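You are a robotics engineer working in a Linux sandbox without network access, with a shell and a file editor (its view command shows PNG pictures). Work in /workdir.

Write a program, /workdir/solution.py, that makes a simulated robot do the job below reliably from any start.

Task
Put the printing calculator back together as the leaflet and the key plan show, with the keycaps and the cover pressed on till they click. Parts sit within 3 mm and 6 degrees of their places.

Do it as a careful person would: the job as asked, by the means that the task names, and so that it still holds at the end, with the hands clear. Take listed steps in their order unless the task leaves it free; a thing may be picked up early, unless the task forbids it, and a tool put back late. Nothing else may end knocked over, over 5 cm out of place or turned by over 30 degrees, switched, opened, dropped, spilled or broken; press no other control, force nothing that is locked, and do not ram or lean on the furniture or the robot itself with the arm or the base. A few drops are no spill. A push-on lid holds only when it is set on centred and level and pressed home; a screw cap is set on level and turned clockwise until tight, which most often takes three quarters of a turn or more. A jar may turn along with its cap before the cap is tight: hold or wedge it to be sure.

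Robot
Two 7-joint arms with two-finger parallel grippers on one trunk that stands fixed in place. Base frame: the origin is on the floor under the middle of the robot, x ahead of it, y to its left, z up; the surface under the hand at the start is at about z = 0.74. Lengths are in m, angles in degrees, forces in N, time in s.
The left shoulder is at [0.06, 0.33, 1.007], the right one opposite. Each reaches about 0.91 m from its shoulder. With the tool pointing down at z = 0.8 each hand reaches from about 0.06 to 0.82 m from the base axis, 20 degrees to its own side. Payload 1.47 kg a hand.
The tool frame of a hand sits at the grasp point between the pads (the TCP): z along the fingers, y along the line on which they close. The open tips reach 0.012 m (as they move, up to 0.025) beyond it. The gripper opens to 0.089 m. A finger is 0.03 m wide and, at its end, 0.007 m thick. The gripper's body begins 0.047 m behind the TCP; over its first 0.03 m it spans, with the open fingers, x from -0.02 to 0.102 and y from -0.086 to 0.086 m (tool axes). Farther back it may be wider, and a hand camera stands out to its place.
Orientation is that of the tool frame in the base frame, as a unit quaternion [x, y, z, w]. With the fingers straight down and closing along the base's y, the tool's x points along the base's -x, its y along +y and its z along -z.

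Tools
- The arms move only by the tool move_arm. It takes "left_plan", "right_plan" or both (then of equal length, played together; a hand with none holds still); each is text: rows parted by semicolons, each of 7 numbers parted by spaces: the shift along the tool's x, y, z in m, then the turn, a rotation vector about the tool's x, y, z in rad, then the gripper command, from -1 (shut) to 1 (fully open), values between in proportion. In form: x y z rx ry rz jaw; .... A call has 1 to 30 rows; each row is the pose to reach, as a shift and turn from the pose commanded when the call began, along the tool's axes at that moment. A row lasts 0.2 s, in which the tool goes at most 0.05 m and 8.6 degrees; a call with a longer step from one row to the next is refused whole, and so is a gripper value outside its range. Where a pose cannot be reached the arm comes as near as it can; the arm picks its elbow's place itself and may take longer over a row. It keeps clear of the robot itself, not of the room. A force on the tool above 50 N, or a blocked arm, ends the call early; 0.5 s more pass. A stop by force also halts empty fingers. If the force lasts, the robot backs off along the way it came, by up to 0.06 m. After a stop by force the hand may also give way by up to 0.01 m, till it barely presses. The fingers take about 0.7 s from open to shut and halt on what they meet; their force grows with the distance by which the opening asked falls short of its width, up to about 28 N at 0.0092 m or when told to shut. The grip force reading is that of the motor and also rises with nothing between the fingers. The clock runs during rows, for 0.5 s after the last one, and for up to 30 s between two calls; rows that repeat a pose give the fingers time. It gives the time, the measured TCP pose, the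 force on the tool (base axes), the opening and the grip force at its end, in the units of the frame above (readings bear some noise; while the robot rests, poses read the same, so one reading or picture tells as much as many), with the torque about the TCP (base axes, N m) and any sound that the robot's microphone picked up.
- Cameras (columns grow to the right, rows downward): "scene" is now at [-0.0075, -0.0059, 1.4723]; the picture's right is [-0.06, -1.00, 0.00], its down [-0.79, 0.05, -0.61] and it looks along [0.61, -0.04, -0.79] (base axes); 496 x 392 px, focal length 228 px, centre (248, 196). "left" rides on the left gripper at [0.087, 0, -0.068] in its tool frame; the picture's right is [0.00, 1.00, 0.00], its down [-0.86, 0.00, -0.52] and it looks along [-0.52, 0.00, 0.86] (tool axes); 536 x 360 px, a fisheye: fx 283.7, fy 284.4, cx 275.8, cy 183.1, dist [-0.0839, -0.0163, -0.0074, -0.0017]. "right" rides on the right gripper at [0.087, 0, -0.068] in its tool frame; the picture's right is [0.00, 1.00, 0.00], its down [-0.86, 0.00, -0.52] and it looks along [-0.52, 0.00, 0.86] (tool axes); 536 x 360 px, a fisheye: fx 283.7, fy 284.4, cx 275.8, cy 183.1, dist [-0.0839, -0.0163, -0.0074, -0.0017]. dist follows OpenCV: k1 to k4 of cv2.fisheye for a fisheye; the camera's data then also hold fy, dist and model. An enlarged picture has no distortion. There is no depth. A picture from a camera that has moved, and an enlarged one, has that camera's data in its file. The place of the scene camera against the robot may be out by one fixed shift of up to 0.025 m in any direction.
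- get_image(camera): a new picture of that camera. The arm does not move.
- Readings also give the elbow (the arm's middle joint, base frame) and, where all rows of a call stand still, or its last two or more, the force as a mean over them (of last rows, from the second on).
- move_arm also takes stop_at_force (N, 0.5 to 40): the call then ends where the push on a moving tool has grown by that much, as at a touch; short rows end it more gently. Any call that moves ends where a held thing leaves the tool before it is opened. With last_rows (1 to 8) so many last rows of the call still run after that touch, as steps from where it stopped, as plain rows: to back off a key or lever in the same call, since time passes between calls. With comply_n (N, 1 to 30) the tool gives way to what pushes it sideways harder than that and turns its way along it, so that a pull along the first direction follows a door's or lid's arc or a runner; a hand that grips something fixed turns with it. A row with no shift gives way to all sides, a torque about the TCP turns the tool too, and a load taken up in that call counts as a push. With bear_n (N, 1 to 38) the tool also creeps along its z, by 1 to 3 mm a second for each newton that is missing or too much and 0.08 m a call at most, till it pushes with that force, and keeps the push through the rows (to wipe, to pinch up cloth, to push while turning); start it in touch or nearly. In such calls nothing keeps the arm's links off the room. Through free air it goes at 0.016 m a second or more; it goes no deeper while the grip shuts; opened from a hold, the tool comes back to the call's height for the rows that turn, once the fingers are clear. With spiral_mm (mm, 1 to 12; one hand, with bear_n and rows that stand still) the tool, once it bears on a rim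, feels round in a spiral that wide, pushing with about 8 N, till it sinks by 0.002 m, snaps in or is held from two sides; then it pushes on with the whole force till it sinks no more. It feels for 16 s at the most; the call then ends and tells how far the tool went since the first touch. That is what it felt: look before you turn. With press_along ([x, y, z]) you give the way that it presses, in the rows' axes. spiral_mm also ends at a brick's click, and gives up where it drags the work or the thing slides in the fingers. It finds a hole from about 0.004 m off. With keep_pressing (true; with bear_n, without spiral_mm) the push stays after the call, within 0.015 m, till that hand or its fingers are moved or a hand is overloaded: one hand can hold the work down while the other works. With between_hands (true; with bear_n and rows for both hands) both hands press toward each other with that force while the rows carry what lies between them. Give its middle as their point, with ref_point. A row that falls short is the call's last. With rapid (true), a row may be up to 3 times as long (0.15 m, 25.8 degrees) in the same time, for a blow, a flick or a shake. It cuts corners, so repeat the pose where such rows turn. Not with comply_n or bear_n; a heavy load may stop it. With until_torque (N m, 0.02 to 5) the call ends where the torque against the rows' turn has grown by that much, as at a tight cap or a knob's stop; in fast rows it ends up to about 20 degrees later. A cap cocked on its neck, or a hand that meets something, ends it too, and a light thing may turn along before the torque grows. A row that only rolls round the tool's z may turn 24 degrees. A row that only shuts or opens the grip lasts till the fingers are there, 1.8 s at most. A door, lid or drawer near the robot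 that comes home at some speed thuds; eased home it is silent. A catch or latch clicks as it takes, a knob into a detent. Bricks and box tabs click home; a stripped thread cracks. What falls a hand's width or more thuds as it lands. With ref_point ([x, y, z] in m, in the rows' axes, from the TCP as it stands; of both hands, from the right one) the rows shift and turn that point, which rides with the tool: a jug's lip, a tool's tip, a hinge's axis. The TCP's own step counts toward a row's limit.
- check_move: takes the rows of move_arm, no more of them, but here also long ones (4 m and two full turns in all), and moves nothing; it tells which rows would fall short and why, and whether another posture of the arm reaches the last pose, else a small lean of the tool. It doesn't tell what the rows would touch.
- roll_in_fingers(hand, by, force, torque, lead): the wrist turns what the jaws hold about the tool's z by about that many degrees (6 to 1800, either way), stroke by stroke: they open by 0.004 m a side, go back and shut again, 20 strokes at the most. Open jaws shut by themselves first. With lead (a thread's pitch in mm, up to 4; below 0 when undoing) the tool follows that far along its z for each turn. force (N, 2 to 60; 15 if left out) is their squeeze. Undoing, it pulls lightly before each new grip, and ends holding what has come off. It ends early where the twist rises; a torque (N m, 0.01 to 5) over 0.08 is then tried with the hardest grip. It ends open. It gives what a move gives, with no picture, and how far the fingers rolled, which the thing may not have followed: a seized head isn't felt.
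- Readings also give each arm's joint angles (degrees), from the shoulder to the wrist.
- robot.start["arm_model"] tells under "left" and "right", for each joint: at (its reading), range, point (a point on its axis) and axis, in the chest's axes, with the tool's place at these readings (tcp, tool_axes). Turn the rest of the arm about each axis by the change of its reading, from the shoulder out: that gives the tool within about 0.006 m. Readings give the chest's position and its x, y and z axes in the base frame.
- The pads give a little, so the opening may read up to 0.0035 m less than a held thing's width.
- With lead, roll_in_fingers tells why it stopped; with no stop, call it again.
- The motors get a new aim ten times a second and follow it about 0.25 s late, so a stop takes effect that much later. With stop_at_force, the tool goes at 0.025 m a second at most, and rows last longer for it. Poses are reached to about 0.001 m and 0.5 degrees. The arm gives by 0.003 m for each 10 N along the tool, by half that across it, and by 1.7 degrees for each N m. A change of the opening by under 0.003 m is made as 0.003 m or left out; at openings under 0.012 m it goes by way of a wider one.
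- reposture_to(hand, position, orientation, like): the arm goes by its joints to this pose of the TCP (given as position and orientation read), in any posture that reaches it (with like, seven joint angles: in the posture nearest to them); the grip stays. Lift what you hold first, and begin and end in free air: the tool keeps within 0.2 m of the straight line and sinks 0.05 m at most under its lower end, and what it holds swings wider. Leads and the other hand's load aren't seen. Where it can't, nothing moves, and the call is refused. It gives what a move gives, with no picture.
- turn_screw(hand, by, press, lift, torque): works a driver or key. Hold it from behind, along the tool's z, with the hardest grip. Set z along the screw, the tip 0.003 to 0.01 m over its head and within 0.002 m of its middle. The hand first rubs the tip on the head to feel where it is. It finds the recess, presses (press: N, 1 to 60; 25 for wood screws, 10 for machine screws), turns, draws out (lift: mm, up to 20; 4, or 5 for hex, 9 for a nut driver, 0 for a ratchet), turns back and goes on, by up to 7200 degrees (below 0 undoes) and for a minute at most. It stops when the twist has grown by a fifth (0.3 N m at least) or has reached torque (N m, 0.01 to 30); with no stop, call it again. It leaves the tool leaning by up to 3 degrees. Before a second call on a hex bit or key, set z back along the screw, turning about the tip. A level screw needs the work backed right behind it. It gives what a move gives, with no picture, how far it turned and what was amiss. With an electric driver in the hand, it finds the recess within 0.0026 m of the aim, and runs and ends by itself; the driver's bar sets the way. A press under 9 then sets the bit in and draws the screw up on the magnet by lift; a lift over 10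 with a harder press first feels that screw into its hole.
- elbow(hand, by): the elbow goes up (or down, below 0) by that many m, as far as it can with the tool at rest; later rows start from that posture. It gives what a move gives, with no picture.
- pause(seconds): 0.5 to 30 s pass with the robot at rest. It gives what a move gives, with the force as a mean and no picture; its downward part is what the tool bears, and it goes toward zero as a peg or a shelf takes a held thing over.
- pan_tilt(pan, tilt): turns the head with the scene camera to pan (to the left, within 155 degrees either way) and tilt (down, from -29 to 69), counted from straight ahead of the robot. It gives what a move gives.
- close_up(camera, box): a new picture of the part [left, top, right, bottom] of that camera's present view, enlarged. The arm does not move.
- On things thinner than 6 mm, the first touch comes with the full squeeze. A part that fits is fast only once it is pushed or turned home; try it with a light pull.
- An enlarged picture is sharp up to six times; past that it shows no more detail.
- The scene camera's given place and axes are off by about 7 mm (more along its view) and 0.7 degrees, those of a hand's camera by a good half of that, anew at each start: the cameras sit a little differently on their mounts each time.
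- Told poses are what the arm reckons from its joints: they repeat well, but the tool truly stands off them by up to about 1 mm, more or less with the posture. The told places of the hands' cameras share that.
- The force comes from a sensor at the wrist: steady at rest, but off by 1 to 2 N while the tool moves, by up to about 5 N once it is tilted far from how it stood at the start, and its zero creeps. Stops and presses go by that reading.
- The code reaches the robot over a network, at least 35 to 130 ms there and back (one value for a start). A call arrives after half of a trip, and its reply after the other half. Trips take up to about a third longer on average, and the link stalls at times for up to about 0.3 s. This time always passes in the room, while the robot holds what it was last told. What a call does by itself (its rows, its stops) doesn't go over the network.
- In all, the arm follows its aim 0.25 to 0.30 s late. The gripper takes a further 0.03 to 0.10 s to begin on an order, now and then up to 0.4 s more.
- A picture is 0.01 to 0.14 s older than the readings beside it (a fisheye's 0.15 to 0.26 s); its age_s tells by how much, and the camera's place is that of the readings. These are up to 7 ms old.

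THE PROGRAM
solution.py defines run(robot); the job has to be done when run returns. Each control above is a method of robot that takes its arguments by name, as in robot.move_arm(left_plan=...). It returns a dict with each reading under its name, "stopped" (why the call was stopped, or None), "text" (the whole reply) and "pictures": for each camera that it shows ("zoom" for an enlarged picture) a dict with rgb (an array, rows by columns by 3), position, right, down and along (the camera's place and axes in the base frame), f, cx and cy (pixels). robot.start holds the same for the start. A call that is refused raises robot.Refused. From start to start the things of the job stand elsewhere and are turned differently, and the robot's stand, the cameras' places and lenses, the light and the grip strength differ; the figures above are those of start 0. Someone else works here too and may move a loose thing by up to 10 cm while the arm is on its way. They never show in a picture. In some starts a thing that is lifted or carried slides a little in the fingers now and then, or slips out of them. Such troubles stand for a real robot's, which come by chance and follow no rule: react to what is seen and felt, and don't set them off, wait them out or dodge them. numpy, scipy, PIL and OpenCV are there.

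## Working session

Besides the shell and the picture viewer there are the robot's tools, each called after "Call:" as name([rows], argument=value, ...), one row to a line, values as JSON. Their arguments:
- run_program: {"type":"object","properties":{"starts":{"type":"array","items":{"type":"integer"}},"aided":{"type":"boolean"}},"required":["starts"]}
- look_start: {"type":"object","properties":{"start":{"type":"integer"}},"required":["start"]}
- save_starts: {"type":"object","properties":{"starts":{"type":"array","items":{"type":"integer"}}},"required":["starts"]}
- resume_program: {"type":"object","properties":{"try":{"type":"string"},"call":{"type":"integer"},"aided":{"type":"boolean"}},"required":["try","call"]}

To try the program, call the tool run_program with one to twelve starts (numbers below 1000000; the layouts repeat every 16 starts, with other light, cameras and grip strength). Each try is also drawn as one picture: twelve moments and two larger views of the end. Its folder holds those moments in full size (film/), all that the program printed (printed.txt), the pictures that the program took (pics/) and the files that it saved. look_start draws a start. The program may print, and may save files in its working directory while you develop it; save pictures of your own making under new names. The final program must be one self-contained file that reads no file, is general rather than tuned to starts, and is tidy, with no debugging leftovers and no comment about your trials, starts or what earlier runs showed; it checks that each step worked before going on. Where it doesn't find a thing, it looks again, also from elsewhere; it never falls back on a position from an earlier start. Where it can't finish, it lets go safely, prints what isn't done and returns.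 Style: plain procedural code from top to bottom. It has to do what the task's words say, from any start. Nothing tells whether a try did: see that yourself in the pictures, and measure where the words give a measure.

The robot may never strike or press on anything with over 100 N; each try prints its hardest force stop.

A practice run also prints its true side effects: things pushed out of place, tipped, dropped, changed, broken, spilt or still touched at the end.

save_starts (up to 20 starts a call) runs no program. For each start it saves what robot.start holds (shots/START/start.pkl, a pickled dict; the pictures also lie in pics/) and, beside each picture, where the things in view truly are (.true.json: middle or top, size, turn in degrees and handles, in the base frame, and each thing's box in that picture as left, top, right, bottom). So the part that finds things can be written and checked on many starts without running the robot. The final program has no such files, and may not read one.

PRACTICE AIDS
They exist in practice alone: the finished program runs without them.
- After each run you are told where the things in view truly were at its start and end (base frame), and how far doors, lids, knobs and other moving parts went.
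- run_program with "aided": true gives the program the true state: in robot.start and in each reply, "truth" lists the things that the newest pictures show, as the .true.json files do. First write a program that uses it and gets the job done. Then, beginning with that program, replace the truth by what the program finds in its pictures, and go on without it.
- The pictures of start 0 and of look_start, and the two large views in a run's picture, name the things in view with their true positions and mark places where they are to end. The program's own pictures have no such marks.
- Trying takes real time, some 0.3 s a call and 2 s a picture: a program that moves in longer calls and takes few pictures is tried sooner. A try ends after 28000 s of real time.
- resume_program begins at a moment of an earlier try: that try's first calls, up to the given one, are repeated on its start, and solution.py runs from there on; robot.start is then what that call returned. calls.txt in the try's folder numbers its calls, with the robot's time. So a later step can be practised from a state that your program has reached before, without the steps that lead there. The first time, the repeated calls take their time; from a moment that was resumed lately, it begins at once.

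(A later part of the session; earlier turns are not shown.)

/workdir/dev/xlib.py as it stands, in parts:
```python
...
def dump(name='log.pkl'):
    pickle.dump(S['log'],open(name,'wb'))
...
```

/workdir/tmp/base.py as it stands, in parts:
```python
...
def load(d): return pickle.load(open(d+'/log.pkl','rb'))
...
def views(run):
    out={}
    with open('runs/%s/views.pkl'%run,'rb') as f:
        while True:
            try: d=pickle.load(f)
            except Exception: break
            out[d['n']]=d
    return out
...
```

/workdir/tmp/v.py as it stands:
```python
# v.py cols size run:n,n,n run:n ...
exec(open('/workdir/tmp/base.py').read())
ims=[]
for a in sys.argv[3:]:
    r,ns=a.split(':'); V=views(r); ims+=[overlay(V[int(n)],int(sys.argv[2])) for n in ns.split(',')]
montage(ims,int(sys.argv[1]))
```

View /workdir/tmp/a.png

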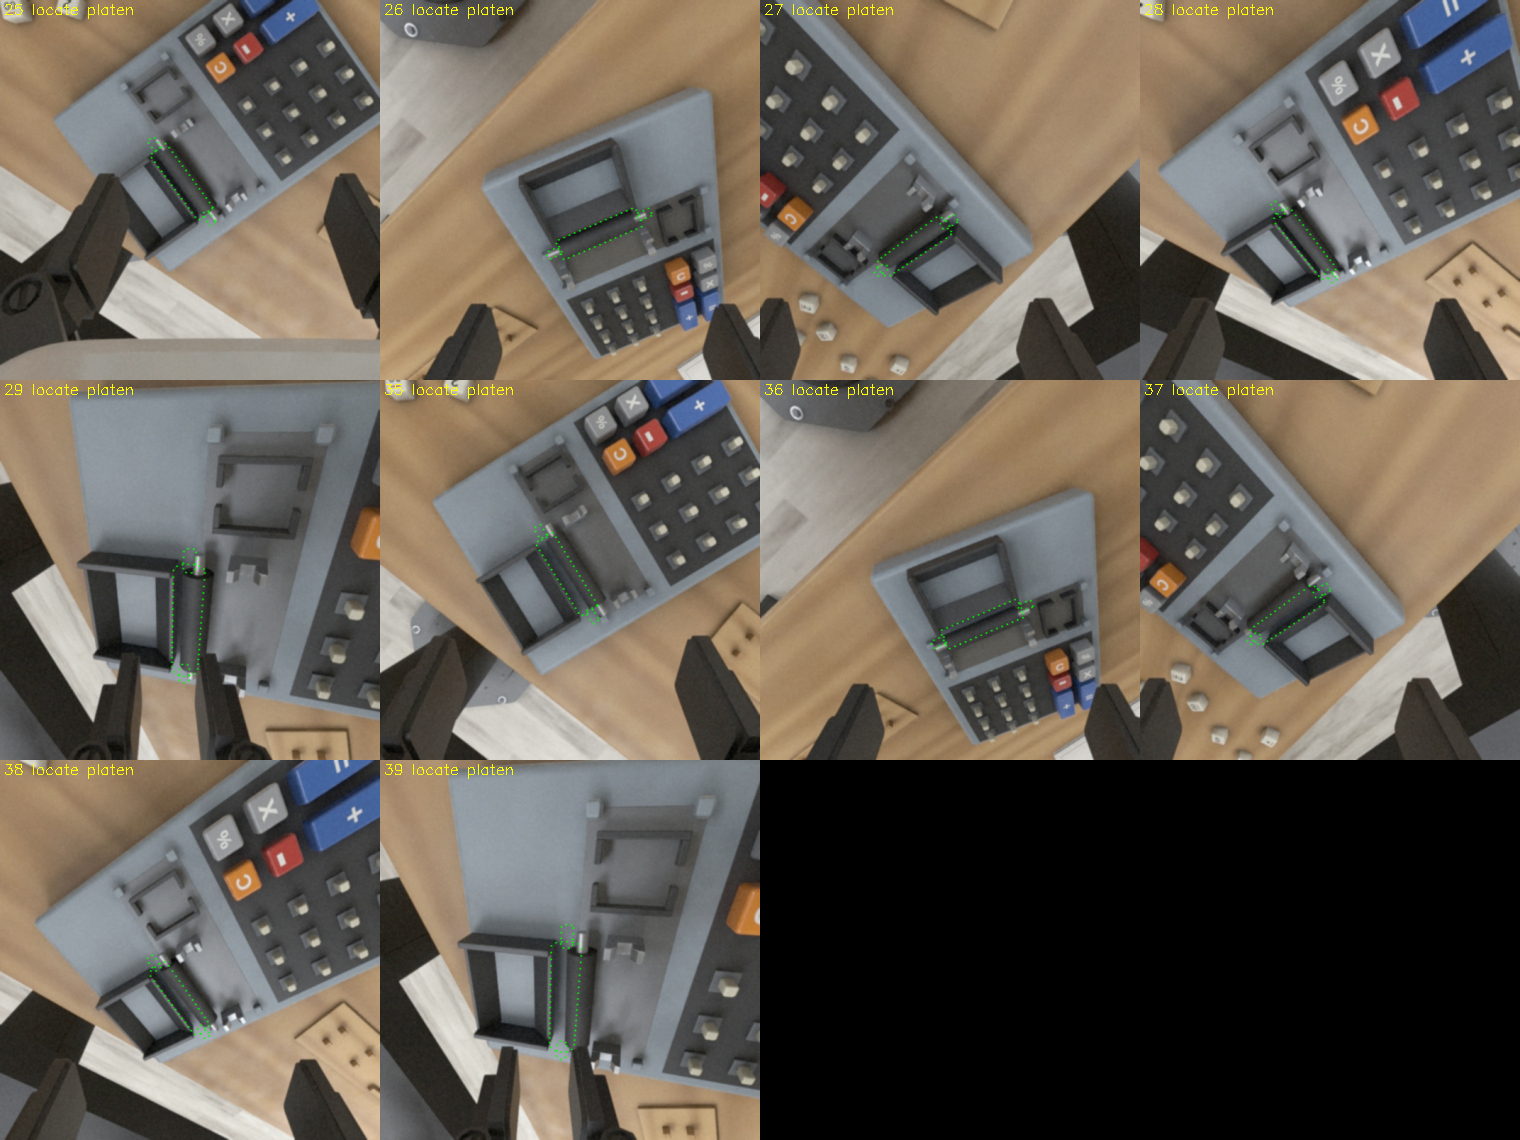

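```bash
cd /workdir && for s in 14 15 10; do echo "#### $s"; sed -n '/DROPPED platen/,/===== cartridge 0/p' runs/027_start$s/out.txt | grep -E "=====|nudge|touched|slid|located|direct|plan|GAVE|short|shut|#.*locate" | cut -c1-170 | awk '/\[#/{gsub(/[^0-9]/,"",$1); printf "%s ", $1; next} {print}'; done
```

```text
#### 14
===== platen 1 257.6
   located platen 4 share 0.71 [639.42 -36.23 778.89  -0.18   0.2   85.26] off [-6.06  1.99 -4.11] up [-0.  0.  1.]
33 34 35 36    direct inf aside inf tumbled False
   nudge platen ('right', array([-12.96,   1.07,   0.  ]), array([ -26.8 ,   62.7 ,   70.28, -128.02, -126.47,    0.05]))
   touched True at -0.9 r t 342.2 err [0. 0. 0.] 0.00 F [0.4, 0.0, -0.2] gap 0.0 STOP   q 
   slid r t 345.5 err [1.11 0.55 0.2 ] 0.47 F [1.9, 0.1, 3.5] gap 0.0    q 
   located platen 4 share 0.47 [640.06 -39.22 780.34  -0.21   0.24  85.72] off [13.6  -4.07  1.45] up [-0.01  0.    1.  ]
41 42 43 44 ===== platen 2 372.4
   located platen 4 share 0.27 [ 641.84  -16.6   772.59    2.69    1.02 -129.8 ] off [  5.19   6.87 -10.41] up [-0.04  0.    1.  ]
51 52 53 54    located platen 4 share 0.35 [ 596.99 -115.28  783.82    0.83   -0.03  176.14] off [0.63 0.47 0.82] up [ 0.01 -0.    1.  ]
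59 60 61 62    located platen 4 share 0.23 [539.41 -42.39 782.72   0.19  -1.92  12.59] off [-1.06 19.91 -0.28] up [ 0.03 -0.    1.  ]
67 68 69 70    located platen 4 share 0.30 [ 521.34 -100.78  786.59   -6.38   -2.12 -147.72] off [-0.53 -0.16  3.59] up [0.09 0.   1.  ]
75 76 77 78    located platen 4 share 0.26 [547.44  -2.98 783.89   1.37  -0.58 133.61] off [-0.96  0.27  0.89] up [0.02 0.   1.  ]
84 85 86 87    located platen 4 share 0.27 [539.03 -63.3  781.69  -3.18  -3.97 -82.7 ] off [13.47  7.66 -1.31] up [0.08 0.   1.  ]
92 93 94 95    located platen 4 share 0.21 [486.67  -3.46 782.59  -0.08   0.16  50.7 ] off [-0.12 -0.74 -0.41] up [-0. -0.  1.]
100 101 102 103    located platen 4 share 0.43 [636.94 -39.55 782.87  -1.47   1.41  90.87] off [-0.31 -0.08 -0.13] up [-0.03 -0.    1.  ]
108 109 110 111    located platen 4 share 0.33 [ 596.69 -115.35  778.6    -0.11   -0.03 -154.16] off [  5.44 -17.8   -4.4 ] up [0. 0. 1.]
116 117 118 119    located platen 4 share 0.21 [544.18 -10.47 782.99   0.77  -0.16 157.3 ] off [-0.03  0.26 -0.01] up [ 0.01 -0.    1.  ]
125 126 127 128    located platen 4 share 0.34 [ 596.03 -121.7   783.51   -0.47    0.06  167.41] off [ 0.19 -0.21  0.51] up [-0.01  0.    1.  ]
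133 134 135 136    located platen 4 share 0.40 [640.38 -39.36 780.93  -2.86   2.96  93.19] off [  9.41 -18.38  -2.07] up [-0.06  0.    1.  ]
141 142 143 144    located platen 4 share 0.26 [540.03 -59.51 781.65  -0.66  -0.83 -80.72] off [-0.32  4.45 -1.35] up [0.02 0.   1.  ]
149 150 151 152    located platen 4 share 0.30 [ 512.96 -127.9   783.37    0.03   -0.43    8.34] off [-0.92 -0.46  0.37] up [0.01 0.   1.  ]
157 158 159 160    located platen 4 share 0.46 [640.87 -39.53 782.71  -5.86   6.12  93.34] off [ 1.46 -1.78 -0.29] up [-0.13  0.01  0.99]
166 167 168 169    located platen 4 share 0.26 [574.06 -92.37 784.19   0.25  -0.3   77.89] off [0.32 0.03 1.19] up [0.01 0.   1.  ]
174 175 176 177    located platen 4 share 0.27 [693.76 -40.29 789.91  -7.43   4.53 118.96] off [-0.89  3.49  6.91] up [-0.13  0.    0.99]
182 183 184 185    located platen 4 share 0.27 [538.54 -64.45 780.92  -0.75  -0.85 -84.14] off [11.69 16.58 -2.08] up [0.02 0.   1.  ]
190 191 192 193    located platen 4 share 0.20 [ 622.4  -113.66  782.87   -3.37    0.26  169.72] off [-1.48  0.25 -0.13] up [-0.04 -0.    1.  ]
198 199 200 201 GAVE UP platen False
===== cartridge 0 1187.8
#### 15
===== platen 1 236.2
   located cover 1 share 1.00 [ 722.51 -293.37  755.75   -0.03    0.06  -99.01] off [0.38 0.16 0.21] up [-0. -0.  1.]
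20    located platen 4 share 0.22 [588.55 139.05 784.29  -0.19   0.09 130.57] off [-0.04  0.52  1.29] up [-0.  0.  1.]
26 27 28 29    located platen 4 share 0.00 [573.49 -45.74 783.     0.     0.     4.62] off [0. 0. 0.] up [0. 0. 1.]
34 35 36 37    located platen 4 share 0.23 [ 593.46   93.15  772.45    1.83    0.22 -153.01] off [  5.36  -1.56 -10.55] up [-0.02  0.    1.  ]
42 43 44 45    located platen 4 share 0.66 [572.94   6.64 778.15   0.02  -0.52   3.41] off [ 0.07 -5.27 -4.85] up [0.01 0.   1.  ]
50 51 52 53    direct inf aside inf tumbled False
   nudge platen ('left', array([-0.77, 12.98,  0.  ]), array([-27.07,  64.06,  70.4 ,   1.49, 179.96,  -0.09]))
   touched True at -0.7 l t 441.8 err [0. 0. 0.] 0.00 F [0.0, -0.1, 1.4] gap 0.0 STOP   q 
   slid l t 445.0 err [ 0.45  0.45 -1.8 ] 0.00 F [-0.1, -0.3, 0.9] gap 0.0    q 
   located platen 4 share 0.74 [572.94  10.96 778.63  -0.96   0.04 176.18] off [ 0.77 -8.66  0.48] up [-0.01  0.    1.  ]
58 59 60 61    direct inf aside inf tumbled False
   nudge platen ('left', array([0.33, 4.99, 0.  ]), array([-26.89,  55.88,  70.58,  12.85, 179.51,  -0.12]))
   touched True at -0.6 l t 510.5 err [0. 0. 0.] 0.00 F [-0.4, 0.1, 1.6] gap 0.0 STOP   q 
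   slid l t 512.5 err [ 0.03 -1.08 -0.1 ] 0.28 F [-1.1, -0.5, 4.1] gap 0.0    q 
   located platen 4 share 0.70 [572.85  14.36 778.48  -1.12   0.03 175.47] off [-0.42 -1.59 -0.14] up [-0.01 -0.    1.  ]
66 67 68 69    direct inf aside inf tumbled False
   nudge platen None
===== platen 2 538.8
   located cover 1 share 1.00 [ 722.13 -293.26  755.86   -0.03    0.07  -99.01] off [-0.38  0.11  0.11] up [-0. -0.  1.]
71    located platen 4 share 0.70 [572.81  14.4  778.47  -1.19   0.04 175.47] off [-0.04  0.03 -0.01] up [-0.01 -0.    1.  ]
76 77 78 79    direct inf aside inf tumbled False
   nudge platen None
===== platen 3 621.5
   located cover 1 share 1.00 [ 721.99 -293.73  755.88   -0.03    0.07  -99.03] off [-0.14 -0.47  0.02] up [-0. -0.  1.]
81    located platen 4 share 0.71 [572.9   14.33 778.34  -1.07   0.03 175.53] off [ 0.09 -0.07 -0.13] up [-0.01 -0.    1.  ]
86 87 88 89    direct inf aside inf tumbled False
   nudge platen None
GAVE UP platen (array([-27.74,  49.96,  38.58,  -0.01,   0.66,  -8.83]), array([-0.01, -0.  ,  1.  ]))
===== cartridge 0 706.2
#### 10
===== platen 1 244.6
   located platen 4 share 0.00 [ 417.45 -175.82  783.      0.      0.     92.49] off [0. 0. 0.] up [0. 0. 1.]
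25 26 27 28    located platen 4 share 0.48 [ 471.5  -175.04  782.2    -5.47    5.7    84.84] off [-9.44 -0.6  -0.8 ] up [-0.13 -0.    0.99]
33 34 35 36    located platen 4 share 0.21 [ 615.78 -206.36  772.52    3.58   -1.63  137.15] off [ 18.09  -1.17 -10.48] up [ 0.05 -0.    1.  ]
41 42 43 44    located platen 4 share 0.20 [ 554.46 -202.88  773.35    3.93    0.68 -159.18] off [ 0.37 -2.05 -9.65] up [-0.05  0.    1.  ]
49 50 51 52    located platen 4 share 0.22 [ 631.98 -162.35  773.97    5.39   -2.21  133.49] off [ 2.07 -8.26 -9.03] up [0.08 0.   1.  ]
57 58 59 60    located platen 4 share 0.20 [ 603.92 -183.28  786.24    6.08   -2.43  135.07] off [ 3.43 -1.67  3.24] up [0.09 0.   1.  ]
66 67 68 69    located platen 4 share 0.00 [ 416.02 -179.86  783.      0.      0.    101.74] off [0. 0. 0.] up [0. 0. 1.]
74 75 76 77    located platen 4 share 0.16 [ 553.82 -203.98  773.25    0.39    0.05 -157.76] off [  8.94 -14.99  -9.75] up [-0.  0.  1.]
82 83 84 85    located platen 4 share 0.75 [ 473.88 -174.86  778.54   -0.5     0.57   89.22] off [ 2.24 -2.38 -4.46] up [-0.01  0.    1.  ]
90 91 92 93    direct inf aside inf tumbled False
   nudge platen ('right', array([11.  , -0.15,  0.  ]), array([ -24.09,   59.67,   70.38,  126.99, -127.43,   -0.27]))
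   touched True at -0.8 r t 605.6 err [0. 0. 0.] 0.00 F [0.5, -0.6, 1.2] gap 0.0 STOP   q 
   slid r t 608.4 err [ 0.  -0.   0.2] 0.00 F [0.1, -1.0, 4.1] gap 0.0    q 
   located platen 4 share 0.69 [ 484.03 -175.4   778.63   -0.13    0.14   89.25] off [-0.85 -0.4   0.09] up [-0. -0.  1.]
98 99 100 101    plan platen right cost 2.3 [ -0.     0.    22.54   0.   180.     0.  ] [378.  69.] [391.  70.] [ 497.86 -175.28  783.82]
   located platen 1 share 0.74 [ 484.16 -174.62  778.43   -0.01    0.01   89.35] off [ 0.13  0.78 -0.19] up [-0. -0.  1.]
102    down short 0.2 r t 650.5 err [0.34 0.61 0.23] 0.11 F [0.3, -0.5, 1.0] gap 0.0236    q 
   shut r t 651.8 err [0.44 0.61 0.23] 0.11 F [0.4, -0.5, 1.0] gap 0.016    q 
   trial [0. 0.] short 1.4 r t 665.0 err [0.34 0.6  1.43] 0.33 F [-1.3, -1.7, 4.7] gap 0.016    q 
===== cartridge 0 668.1
```

```bash
cd /workdir && cat src/e_see.py; cat tmp/k4.py; cat tmp/base.py
```

```text
# ---------------------------------------------------------------- finding things in pictures

PALETTE = {"wood": (145, 100, 56), "white": (205, 185, 145), "grey": (112, 118, 105), "slate": (65, 68, 64),
           "black": (38, 35, 29), "purple": (85, 42, 85), "red": (190, 75, 32), "blue": (42, 70, 118)}


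def tones(rgb):
    r, g, b = np.moveaxis(np.log(np.asarray(rgb, np.float32) + 8), -1, 0)
    return np.stack([g / 0.3, (b - r) / 0.17, (g - (r + b) / 2) / 0.15], -1)


def colour_maps(image):
    """For each colour of the palette, how much each pixel shows it, with the table's wood as the white balance."""
    lit = image[::3, ::3][image[::3, ::3, 0] > 25]
    wood = WOOD
    if len(lit):
        warmth = tones(lit)[:, 1]
        wood = np.median(lit[warmth < np.percentile(warmth, 15) + 0.7], axis=0)
    seen = tones(image * np.float32(WOOD / wood))
    likeness = np.array([(1 + ((seen - tones(rgb)) ** 2).sum(-1) / 4) ** -3 for rgb in PALETTE.values()])
    likeness /= likeness.sum(0)
    return dict(zip(PALETTE, likeness), ground=likeness[0])


def covered(view, blocks):
    """The pixels that the blocks cover."""
    mask = np.zeros(view.image.shape[:2], np.uint8)
    for pose, corners in blocks:
        cv2.fillConvexPoly(mask, cv2.convexHull(pixels(view, corners, pose).astype(np.int32)), 1)
    return mask > 0


def distance_map(mask):
    return cv2.distanceTransform((~mask).astype(np.uint8), cv2.DIST_L2, 5)


def grown(mask, by):
    return distance_map(mask) <= by


def shrunk(mask, by):
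    return distance_map(~mask) > by


def known_parts(job):
    return {**job.loose, **{name: job.calculator @ SEATS[name] for name in job.fitted}}


def clutter_maps(job, view, name):
    """Colour maps for a part that may lie on anything: all but its main colour is ground, and its likes are blanked."""
    maps, scale = colour_maps(view.image), view.f / (view.pose[2, 3] - TABLE)
    colours = kind_of(name).looks[0][0]
    main, *lesser = colours.split()
    likes = [(pose, box(kind_of(other).size)) for other, pose in known_parts(job).items()
             if kind_of(other).looks[0][0] == colours]
    blank = covered(view, likes + view.gripper) | grown(shrunk(maps["wood"] > 0.5, 8 * scale), 9 * scale)
    maps = {colour: picture * ~blank * (colour not in lesser) for colour, picture in maps.items()}
    return {**maps, "ground": 1 - maps[main]}


def shows(view, picture, points):
    """The values of a map of the view at these points; 0 outside it."""
    spots = pixels(view, points)
    return sample(picture, spots) * ((spots > 0) & (spots < picture.shape[::-1])).all(-1)


def spot(views, name, places, lifts=(0,), most=1):
    """The likeliest poses, with their scores, of a thing of this kind near one of the places (x, y).

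    lifts are the heights above the table at which it may lie.
    """
    kind = kind_of(name)
    x, y, z = kind.size / 2
    centres = np.vstack([np.c_[places, np.full(len(places), TABLE + lift + z)] for lift in lifts])
    if name != "rest":
        centres = centres[shows(views[0], views[0].colours["wood"], centres) < 0.8]
    if not len(centres):
        return []
    yaws = np.arange(0, kind.period, min(7.5, 200 * kind.grain / norm(kind.size[:2])))
    scores = np.zeros((len(yaws), len(centres)))
    for view in views:
        looks = [(sum(view.colours[colour] for colour in colours.split()), points) for colours, points in kind.looks]
        for score, yaw in zip(scores, yaws):
            shares = [shows(view, picture, centres[:, None] + apply(turn("z", yaw), points)).mean(1) for picture, points in looks]
            if z:
                around = [apply(turn("z", yaw), rim(x + 2 * kind.grain, y + 2 * kind.grain, at)) for at in (-z, z)]
                shares.append(shows(view, view.colours["ground"], centres[:, None, None] + around).max(1).mean(1))
            score += np.prod(np.add(shares, 0.05), axis=0) / len(views)
    found = []
    while len(found) < most and scores.max() > 0.1:
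        i, j = np.unravel_index(scores.argmax(), scores.shape)
        found.append((scores[i, j], shift(*centres[j]) @ turn("z", yaws[i])))
        scores[:, norm(centres - centres[j], axis=1) < max(1.9 * y, x)] = 0
    return found


def places_near(centre, radius, grain):
    steps = np.arange(-radius, radius + 0.1, grain)
    return grid(centre[0] + steps, centre[1] + steps, 0)[:, :2]


def hidden(eye, points, blocks):
    """Which points lie behind one of the blocks, each given as its pose and its corners."""
    behind = np.zeros(len(points), bool)
    for pose, corners in blocks:
        start, end = apply(inv(pose), points), apply(inv(pose), eye)
        low, high = (corners.min(0) - 0.6 - start) / (end - start), (corners.max(0) + 0.6 - start) / (end - start)
        enter, leave = np.minimum(low, high).max(1), np.maximum(low, high).min(1)
        behind |= (enter < leave) & (enter > 0) & (enter < 1)
    return behind


def outline(view, pose, shape):
    """Points along the outline of a shape as the view shows it, and the outward directions in the picture."""
    spots = pixels(view, shape.points, pose)
    order = np.arange(len(spots)) if shape.flat else cv2.convexHull(spots.astype(np.float32), returnPoints=False).ravel()
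    order = np.r_[order, order[0]]
    sides = np.diff(spots[order], axis=0)
    lengths = norm(sides, axis=1) + 1e-9
    run = np.r_[0, np.cumsum(lengths)]
    at = np.arange(2, run[-1], max(4, run[-1] / 400))
    side = np.searchsorted(run, at) - 1
    part = ((at - run[side]) / lengths[side])[:, None]
    points = shape.points[order[side]] * (1 - part) + shape.points[order[side + 1]] * part
    return points, np.c_[sides[side, 1], -sides[side, 0]] / lengths[side, None]


def find_edges(view, pose, shapes, reach, blocks):
    """For points on the shapes' outlines, the strongest fitting edge within reach in the picture."""
    found = []
    for shape in shapes:
        points, outward = outline(view, pose, shape)
        spots = pixels(view, points, pose)
        scale = view.f / np.maximum(apply(inv(view.pose) @ pose, points)[:, 2], 10)
        span = np.maximum(reach * scale, 2.5)[:, None]
        keep = ((spots > span) & (spots < view.image.shape[1::-1] - span)).all(1)
        in_front = [*blocks, *view.gripper, *((pose, own) for own in shape.behind)]
        keep[keep] = ~hidden(view.pose[:3, 3], apply(pose, points[keep]), in_front)
        if not keep.any():
            continue
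        points, outward, spots, scale, span = points[keep], outward[keep], spots[keep], scale[keep], span[keep]
        across = np.linspace(-1, 1, int(np.clip(4 * span.max(), 11, 161)) | 1)
        offsets = span * across
        profile = sample(view.image, spots[:, None] + offsets[..., None] * outward[:, None])
        slope = np.gradient(profile, axis=1) / (span[..., None] * (across[1] - across[0]))
        strength = norm(slope, axis=2) if shape.step is None else -slope @ unit(shape.step)
        best = (strength * (1 - 0.4 * across ** 2)).argmax(1)[:, None]
        peak = np.take_along_axis(strength, best, 1)
        share = np.clip(strength - 0.6 * peak, 0, None) * (abs(offsets - np.take_along_axis(offsets, best, 1)) < 2) + 1e-9
        at = spots + outward * ((share * offsets).sum(1) / share.sum(1))[:, None]
        clear = (peak[:, 0] > 2) & (best[:, 0] > 0) & (best[:, 0] < len(across) - 1)
        found.append((points, at, outward, shape.weight * clear * np.clip(peak[:, 0] / 12, 0.2, 1), scale))
    return [np.concatenate(column) for column in zip(*found)]


def misses(sightings, pose):
    """By how many pixels the outlines' points lie outside the edges that were found for them."""
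    return np.concatenate([((pixels(view, points, pose) - at) * outward).sum(1) for view, points, at, outward, *_ in sightings])


def fit(views, pose, shapes, sigma, reaches, blocks=()):
    """Refines a pose till the shapes' outlines lie on the views' edges; also gives the share of them that does.

    sigma tells how far the pose may be off, along and about its own axes.
    """
    prior, trust = pose, np.array(sigma, float) ** -2
    for reach in reaches:
        sightings = [(view, *found) for view in views if (found := find_edges(view, pose, shapes, reach, blocks))]
        if sum(np.count_nonzero(weight) for *_, weight, _ in sightings) < 8:
            return pose, 0.0
        weight, scale = np.hstack([sighting[4:] for sighting in sightings])
        for tolerance in (0.5, 0.5, 0.2, 0.2, 0.2):
            miss = misses(sightings, pose)
            slope = np.stack([misses(sightings, pose @ twist(step)) - miss for step in np.eye(6) * 0.01], 1) / 0.01
            noise = np.maximum(reach * scale * tolerance, 0.7)
            count = weight / (1 + (miss / noise) ** 2) ** 2 / noise ** 2 / 10
            pull = slope.T @ (count * miss) + trust * untwist(inv(prior) @ pose)
            pose = pose @ twist(-np.linalg.solve(slope.T @ (count[:, None] * slope) + np.diag(trust), pull))
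    return pose, np.mean((weight > 0) & (abs(miss) < np.maximum(1.2, 0.3 * scale)))


def leeway(name, along, about):
    """A sigma for fit, with no turn about the axis of a round part."""
    return np.r_[np.ones(3) * along, np.array([0.001 if kind_of(name).round else 1, 1, 1]) * about]


def face_picture(outlines):
    ink = np.zeros((280, 280), np.uint8)
    cv2.fillPoly(ink, [np.round(points[:, :2] * 20 + 139.5).astype(np.int32) for points in outlines], 255)
    return cv2.GaussianBlur(cv2.resize(ink, (56, 56), interpolation=cv2.INTER_AREA).astype(np.float32), (0, 0), 1)


FACES = {key: face_picture(legend_outlines(key) + [RED_BAR.points[[0, 2, 6, 4]]]) for key in LEGENDS}
FACES["socket"] = face_picture([box(6.5)[[0, 2, 6, 4]]])


def facing(view, pose):
    """How squarely the view sees the top of the part in this pose: from 1 to -1, where it sees the underside."""
    return unit(view.pose[:3, 3] - pose[:3, 3]) @ pose[:3, 2]


def read_key(view, pose):
    """The likeness, the legend (or "socket") and the full pose of the cap whose outline fits this pose."""
    if facing(view, pose) < 0:
        pose = pose @ turn("x", 180)
    steps = np.arange(-8.125, 8.25, 0.25)
    label = np.stack(np.broadcast_arrays(steps, steps[:, None], 7.7), -1)
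    readings = []
    for yaw in (0, 90, 180, 270):
        green = sample(view.image, pixels(view, label, pose @ turn("z", yaw)))[..., 1] + 5
        ink = 1 - green / cv2.morphologyEx(green, cv2.MORPH_CLOSE, np.ones((31, 31)))
        readings += [(cv2.matchTemplate(ink, picture, cv2.TM_CCOEFF_NORMED).max(), key, yaw) for key, picture in FACES.items()]
    likeness, key, yaw = max(readings)
    if DEBUG: DEBUG.append(sorted(readings)[-2:])  # DBG
    return likeness, key, pose @ turn("z", yaw) @ turn("x", 180 * (key == "socket"))


NEARBY = (3, 3, 2, 0.3, 0.3, 1)


def fit_calculator(job, view, pose, sigma, reaches, blocks=()):
    """Fits the calculator, with the cover and the caps that are on it by now."""
    shapes = CALCULATOR_EDGES + [edge(STEM + (x, y, 0), LIGHTER) for key, (x, y) in STEMS.items() if key not in job.fitted]
    shapes += [] if "cover" in job.fitted else [BAY]
    for name in job.fitted:
        marks = edges_of(name) if name in STEMS else edges_of(name)[1:] if name == "cover" else []
        shapes += [edge(apply(SEATS[name], shape.points), shape.step, 0.3, shape.flat) for shape in marks]
    own = [(pose @ inv(job.calculator) @ at, corners) for at, corners in calculator_blocks(job)]
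    return fit([view], pose, shapes, sigma, reaches, own + list(blocks))


def find_calculator(job, view, places):
    """The calculator's pose, if the view shows it standing near one of the places."""
    best, best_share = None, 0.6
    for _, guess in spot([view], "calculator", places):
        for start in sorted(places_near((0, 0), 20, 10), key=norm):
            pose, share = fit_calculator(job, view, guess @ shift(*start), (10, 10, 10, 0.7, 0.7, 3), (7, 4, 2, 1, 0.6))
            if share > best_share:
                best, best_share = pose, share
            if share > 0.8:
                break
    P("   calculator found", best_share)  # DBG
    return best


exec(open('/workdir/tmp/base.py').read())
import re
def P(*a): pass
def loadjob(d):
    j=pickle.load(open(d+'/job.pkl','rb')); j.map.to_boards=j.map.to_boards.astype(np.float32); j.map.to_edge=j.map.to_edge.astype(np.float32); return j
def cases(run,kind,most):
    V=views(run); L=open('runs/%s/out.txt'%run).read().split('\n'); cur=None; k=0; seen=[]
    for i,l in enumerate(L):
        m=re.match(r'===== (\S+)',l)
        if m: cur=m[1]
        m=re.match(r'   located (\S+) 4 share (\S+)',l)
        if m and (m[1]==kind):
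            n=int(re.search(r'#(\d+)',L[i+1])[1])
            if all(V[n-q]['tag']=='calc' for q in (1,2,3,4)):
                g=V[n]['extra']; C=[V[n-4+q]['pose'] for q in range(4)]
                loc=(inv(C[-1])@g)[:2,3]
                if sum(norm(loc-s)<12 for s in seen)>=most: continue
                seen.append(loc); yield cur,float(m[2]),[V[n+q] for q in range(4)],C,g
kind=sys.argv[1]
for run in sys.argv[2:]:
    j=loadjob('runs/'+run)
    for cur,old,ds,C,g in cases(run,kind,1):
        if kind=='cap' and old<0.5: continue
        j.calculator=C[-1]; j.fitted=[n for n in earlier(cur) if n not in STEMS]; j.loose={}; out=[]
        for reg in (0,1):
            vs=[as_view(d) for d in ds]
            if reg:
                for v,c in zip(vs,C): v.pose=C[-1]@inv(c)@v.pose
            pose,share=fit_anywhere(j,vs,kind,g,20)
            out.append('%.2f %s'%(share,(inv(C[-1])@pose)[:3,3].round(1)))
            if kind=='cap': out.append('%.2f %s'%max((read_key(v,pose) for v in vs),key=lambda r:r[0])[:2])
        print(run,cur,old,' | '.join(out),flush=True)
import pickle,glob,os,sys,time
os.chdir('/workdir')
for f in sorted(glob.glob('src/[a-w]_*.py')): exec(compile(open(f).read(),f,'exec'))
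np.set_printoptions(precision=2,suppress=True,linewidth=180)
def six(T): return np.round(untwist(T),2)
SETS=sorted(glob.glob('runs/01[12]_start*'),key=lambda s:int(s.split('start')[1]))
def load(d): return pickle.load(open(d+'/log.pkl','rb'))
def montage(ims,cols,name='tmp/a.png'):
    H=max(i.shape[0] for i in ims); W=max(i.shape[1] for i in ims); m=np.zeros((H*-(-len(ims)//cols),W*cols,3),np.uint8)
    for k,im in enumerate(ims):
        if im.ndim==2: im=np.dstack([im]*3)
        r,c=divmod(k,cols); m[r*H:r*H+im.shape[0],c*W:c*W+im.shape[1]]=np.clip(im,0,255)
    cv2.imwrite(name,m[...,::-1])
DEBUG=[None]
def P(*a): print(*a)
def snap(*a): pass
def draw(k=-1,sc=1,crop=None):
    view,pose,points,at,miss,weight,H=DEBUG[k]
    im=cv2.resize(np.clip(255*(view.image/255)**0.7,0,255).astype(np.uint8),None,fx=sc,fy=sc,interpolation=cv2.INTER_CUBIC)
    sp=pixels(view,points,pose)
    for a,e,w in zip(sp,miss,weight): cv2.circle(im,tuple((a*sc*16-8).astype(int)),10,(0,255,0) if abs(e)<1.2 and w>0 else (255,0,0) if w>0 else (0,120,255),-1,16,4)
    if crop:
        c=(sp.mean(0)*sc).astype(int); im=cv2.getRectSubPix(im,(crop,crop),(float(c[0]),float(c[1])))
    return im
def truth_of(d):
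    import json
    n=int(d.split('start')[1])%16; T={}
    for c in ['scene','left','right']:
        for t in json.load(open(f'shots/{n}/pics/000_{c}.true.json'))['things']: T[tuple(t['centre'])]=t
    return list(T.values())
NAME={'number keycap':'cap','printing calculator':'calculator','platen roller':'platen','ink cartridge':'cartridge','tally roll':'roll','printer cover':'cover'}
def views(run):
    out={}
    with open('runs/%s/views.pkl'%run,'rb') as f:
        while True:
            try: d=pickle.load(f)
            except Exception: break
            out[d['n']]=d
    return out
def as_view(d): return SimpleNamespace(gripper=[(d['tool'],c) for c in finger_blocks(d['gap'])+GRIPPER_BODY[:1]] if d.get('tool') is not None else [],pose=d['vpose'],f=d['f'],centre=d['centre'],image=cv2.imdecode(d['jpg'],1)[...,::-1].astype(np.float32))
def overlay(d,size=500,lines=True):
    v=as_view(d); im=np.clip(255*(v.image/255)**0.7,0,255).astype(np.uint8).copy(); t=d['tag'].split()
    sh=[]
    if t[0]=='calc': sh=CALCULATOR_EDGES+[edge(STEM+(x,y,0)) for x,y in STEMS.values()]
    elif len(t)>1 and t[1] in list(KINDS)+list(STEMS): sh=kind_of(t[1]).edges
    for s in sh*lines:
        p,_=outline(v,d['pose'],s)
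        for a in pixels(v,p,d['pose'])[::2]: cv2.circle(im,tuple((np.clip(a,-999,9999)*16-8).astype(int)),10,(0,255,0),-1,16,4)
    k=size/max(im.shape[:2]); im=cv2.resize(im,None,fx=k,fy=k,interpolation=cv2.INTER_AREA)
    cv2.putText(im,'%d %s'%(d['n'],d['tag']),(3,14),0,0.5,(255,255,0),1); return im
```

```bash
cd /workdir && timeout 120 python tmp/v.py 4 400 027_start14:33,34,35,36,41,42,43,44 027_start15:86,87,88,89
```

```text
(no output)
```

View /workdir/tmp/a.png

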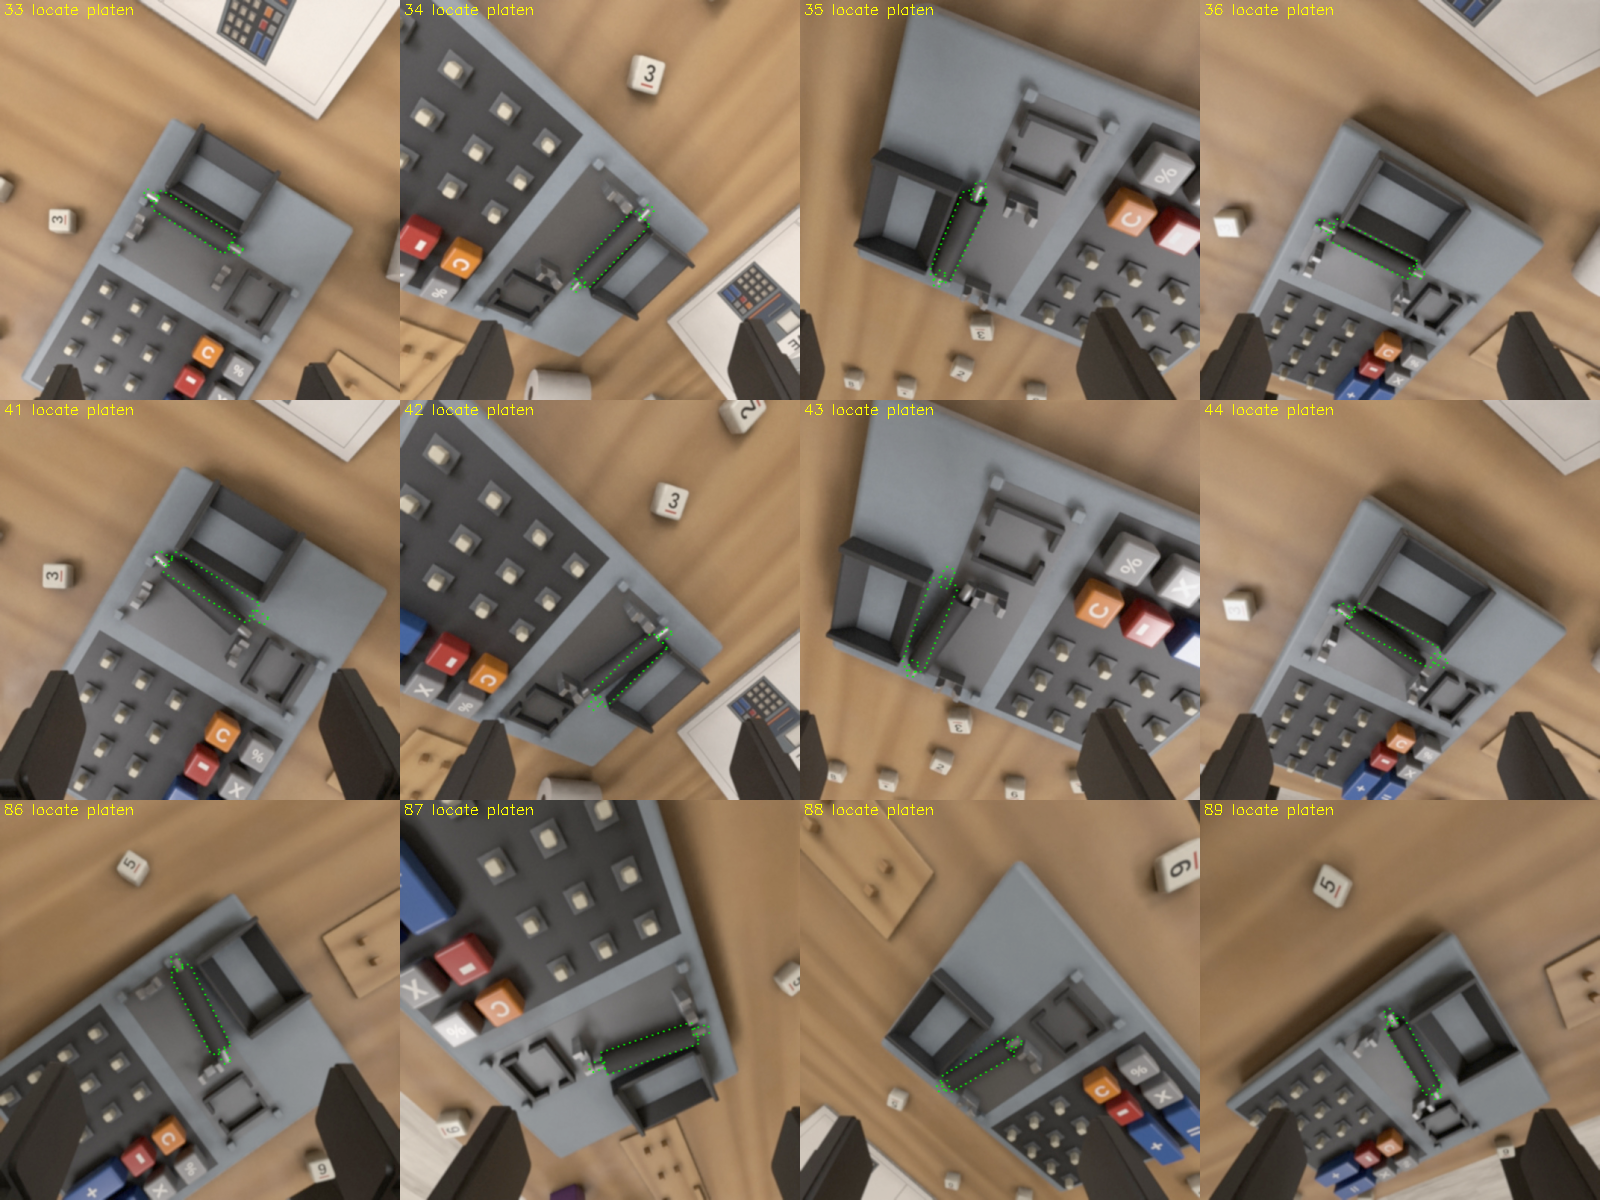

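```bash
cd /workdir && cp -r src old/src9 && cat > tmp/k5.py <<'E'
exec(open('/workdir/tmp/base.py').read())
import re
def P(*a): pass
def loadjob(d):
    j=pickle.load(open(d+'/job.pkl','rb')); j.map.to_boards=j.map.to_boards.astype(np.float32); j.map.to_edge=j.map.to_edge.astype(np.float32); return j
def cases(run,kind,most):
    V=views(run); L=open('runs/%s/out.txt'%run).read().split('\n'); cur=None; k=0; seen=[]
    for i,l in enumerate(L):
        m=re.match(r'===== (\S+)',l)
        if m: cur=m[1]
        m=re.match(r'   located (\S+) 4 share (\S+)',l)
        if m and (m[1]==kind):
            n=int(re.search(r'#(\d+)',L[i+1])[1])
            if all(V[n-q]['tag']=='calc' for q in (1,2,3,4)):
                g=V[n]['extra']; C=[V[n-4+q]['pose'] for q in range(4)]
                loc=(inv(C[-1])@g)[:2,3]
                if sum(norm(loc-s)<12 for s in seen)>=most: continue
                seen.append(loc); yield n,cur,float(m[2]),[V[n+q] for q in range(4)],C,g
if __name__=='__main__':
  out=[]
  for run in sys.argv[1:]:
    j=loadjob('runs/'+run); k=0
    for n,cur,old,ds,C,g in cases(run,'platen',4):
        loc=(inv(C[-1])@g)[:3,3]
        near_=abs(loc[1]-50)<25 and abs(loc[0]+25)<25
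        if not near_:
            k+=1
            if k>3: continue
        out.append((run,n,cur,old,ds,C,g,near_))
        print(run,n,old,loc.round(1),near_)
  pickle.dump(out,open('tmp/platen_cases.pkl','wb'))
E
timeout 500 python tmp/k5.py 025_start78 026_start10 026_start13 026_start14 026_start15 027_start10 027_start13 027_start14 027_start15 | awk '{printf "%s; ", $0} END {print ""}' | cut -c1-4000; ls -la tmp/platen_cases.pkl
```

```text
025_start78 25 0.73 [-23.5  52.5  43. ] True; 025_start78 34 0.75 [-22.7  53.8  37.8] True; 025_start78 43 0.59 [-24.7  53.5  37.9] True; 025_start78 52 0.73 [-23.6  52.7  42.9] True; 026_start10 25 0.59 [-25.7 110.6  42.3] False; 026_start10 33 0.52 [-23.6  46.8  42.7] True; 026_start10 41 0.23 [-53.5 -70.2  42.8] False; 026_start10 49 0.21 [-49.5 -26.8  42.5] False; 026_start10 82 0.54 [-19.9  56.   42.6] True; 026_start10 107 0.55 [-19.7  46.8  42.7] True; 026_start10 148 0.71 [-25.6  48.6  42.8] True; 026_start10 164 0.73 [-28.3  47.2  38.2] True; 026_start13 25 0.71 [-22.9  46.3  42.8] True; 026_start13 33 0.71 [-17.4  48.   38.7] True; 026_start13 41 0.76 [-14.5  45.5  38.4] True; 026_start14 25 0.57 [-25.4  62.5  42.3] True; 026_start14 33 0.38 [55.4 20.7 42.4] False; 026_start14 41 0.25 [  6.1 -40.4  42.9] False; 026_start14 49 0.33 [ 45.8 -56.6  42.6] False; 026_start14 58 0.62 [-23.7  46.6  42.4] True; 026_start14 76 0.55 [-26.   63.1  42.3] True; 026_start14 109 0.62 [-25.6  52.3  42.4] True; 026_start14 127 0.51 [-26.5  63.2  42.3] True; 026_start14 217 0.64 [-41.7  46.7  42.2] True; 026_start15 26 0.25 [-51.1 -72.5  43.5] False; 026_start15 34 0.51 [-24.  110.3  43.4] False; 026_start15 42 0.22 [-45.5 -26.7  43.6] False; 026_start15 50 0.69 [-23.6  46.2  43.2] True; 026_start15 58 0.76 [-24.5  47.1  38.2] True; 026_start15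 68 0.76 [-23.7  51.3  37.7] True; 026_start15 78 0.78 [-24.   51.4  37.8] True; 027_start10 25 0.0 [-25.7 110.7  42.6] False; 027_start10 33 0.48 [-23.6  46.9  42.7] True; 027_start10 41 0.21 [-53.3 -70.3  42.7] False; 027_start10 49 0.2 [-49.1 -26.7  42.7] False; 027_start10 90 0.75 [-21.8  56.5  42.8] True; 027_start10 98 0.69 [-23.9  43.   38.3] True; 027_start13 25 0.69 [-25.5  46.5  42.9] True; 027_start13 35 0.52 [-22.8  57.6  43.5] True; 027_start13 45 0.71 [-21.9  58.6  42.1] True; 027_start13 53 0.79 [-21.7  42.6  38.4] True; 027_start14 33 0.71 [-25.3  62.4  42.4] True; 027_start14 41 0.47 [-27.1  43.2  38.4] True; 027_start14 51 0.27 [-39.6  52.7  42.4] True; 027_start14 59 0.35 [55.3 19.1 42.4] False; 027_start14 67 0.23 [  6.  -40.6  42.8] False; 027_start14 75 0.3 [ 45.7 -56.1  42.6] False; 027_start14 108 0.43 [-23.5  54.2  42.6] True; 027_start14 141 0.4 [-41.6  47.1  42.6] True; 027_start14 166 0.46 [-25.4  56.4  42.5] True; 027_start15 26 0.22 [-52.9 -72.6  43.8] False; 027_start15 34 0.0 [-24.2 110.1  43.3] False; 027_start15 42 0.23 [-49.2 -28.7  43.5] False; 027_start15 50 0.66 [-27.5  52.3  43.3] True; 027_start15 58 0.74 [-27.1  44.7  38.1] True; 027_start15 66 0.7 [-28.2  48.4  38.7] True; 027_start15 76 0.7 [-27.7  50.   38.7] True; 
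-rw-r--r-- 1 agent agent 17562404 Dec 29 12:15 tmp/platen_cases.pkl
```

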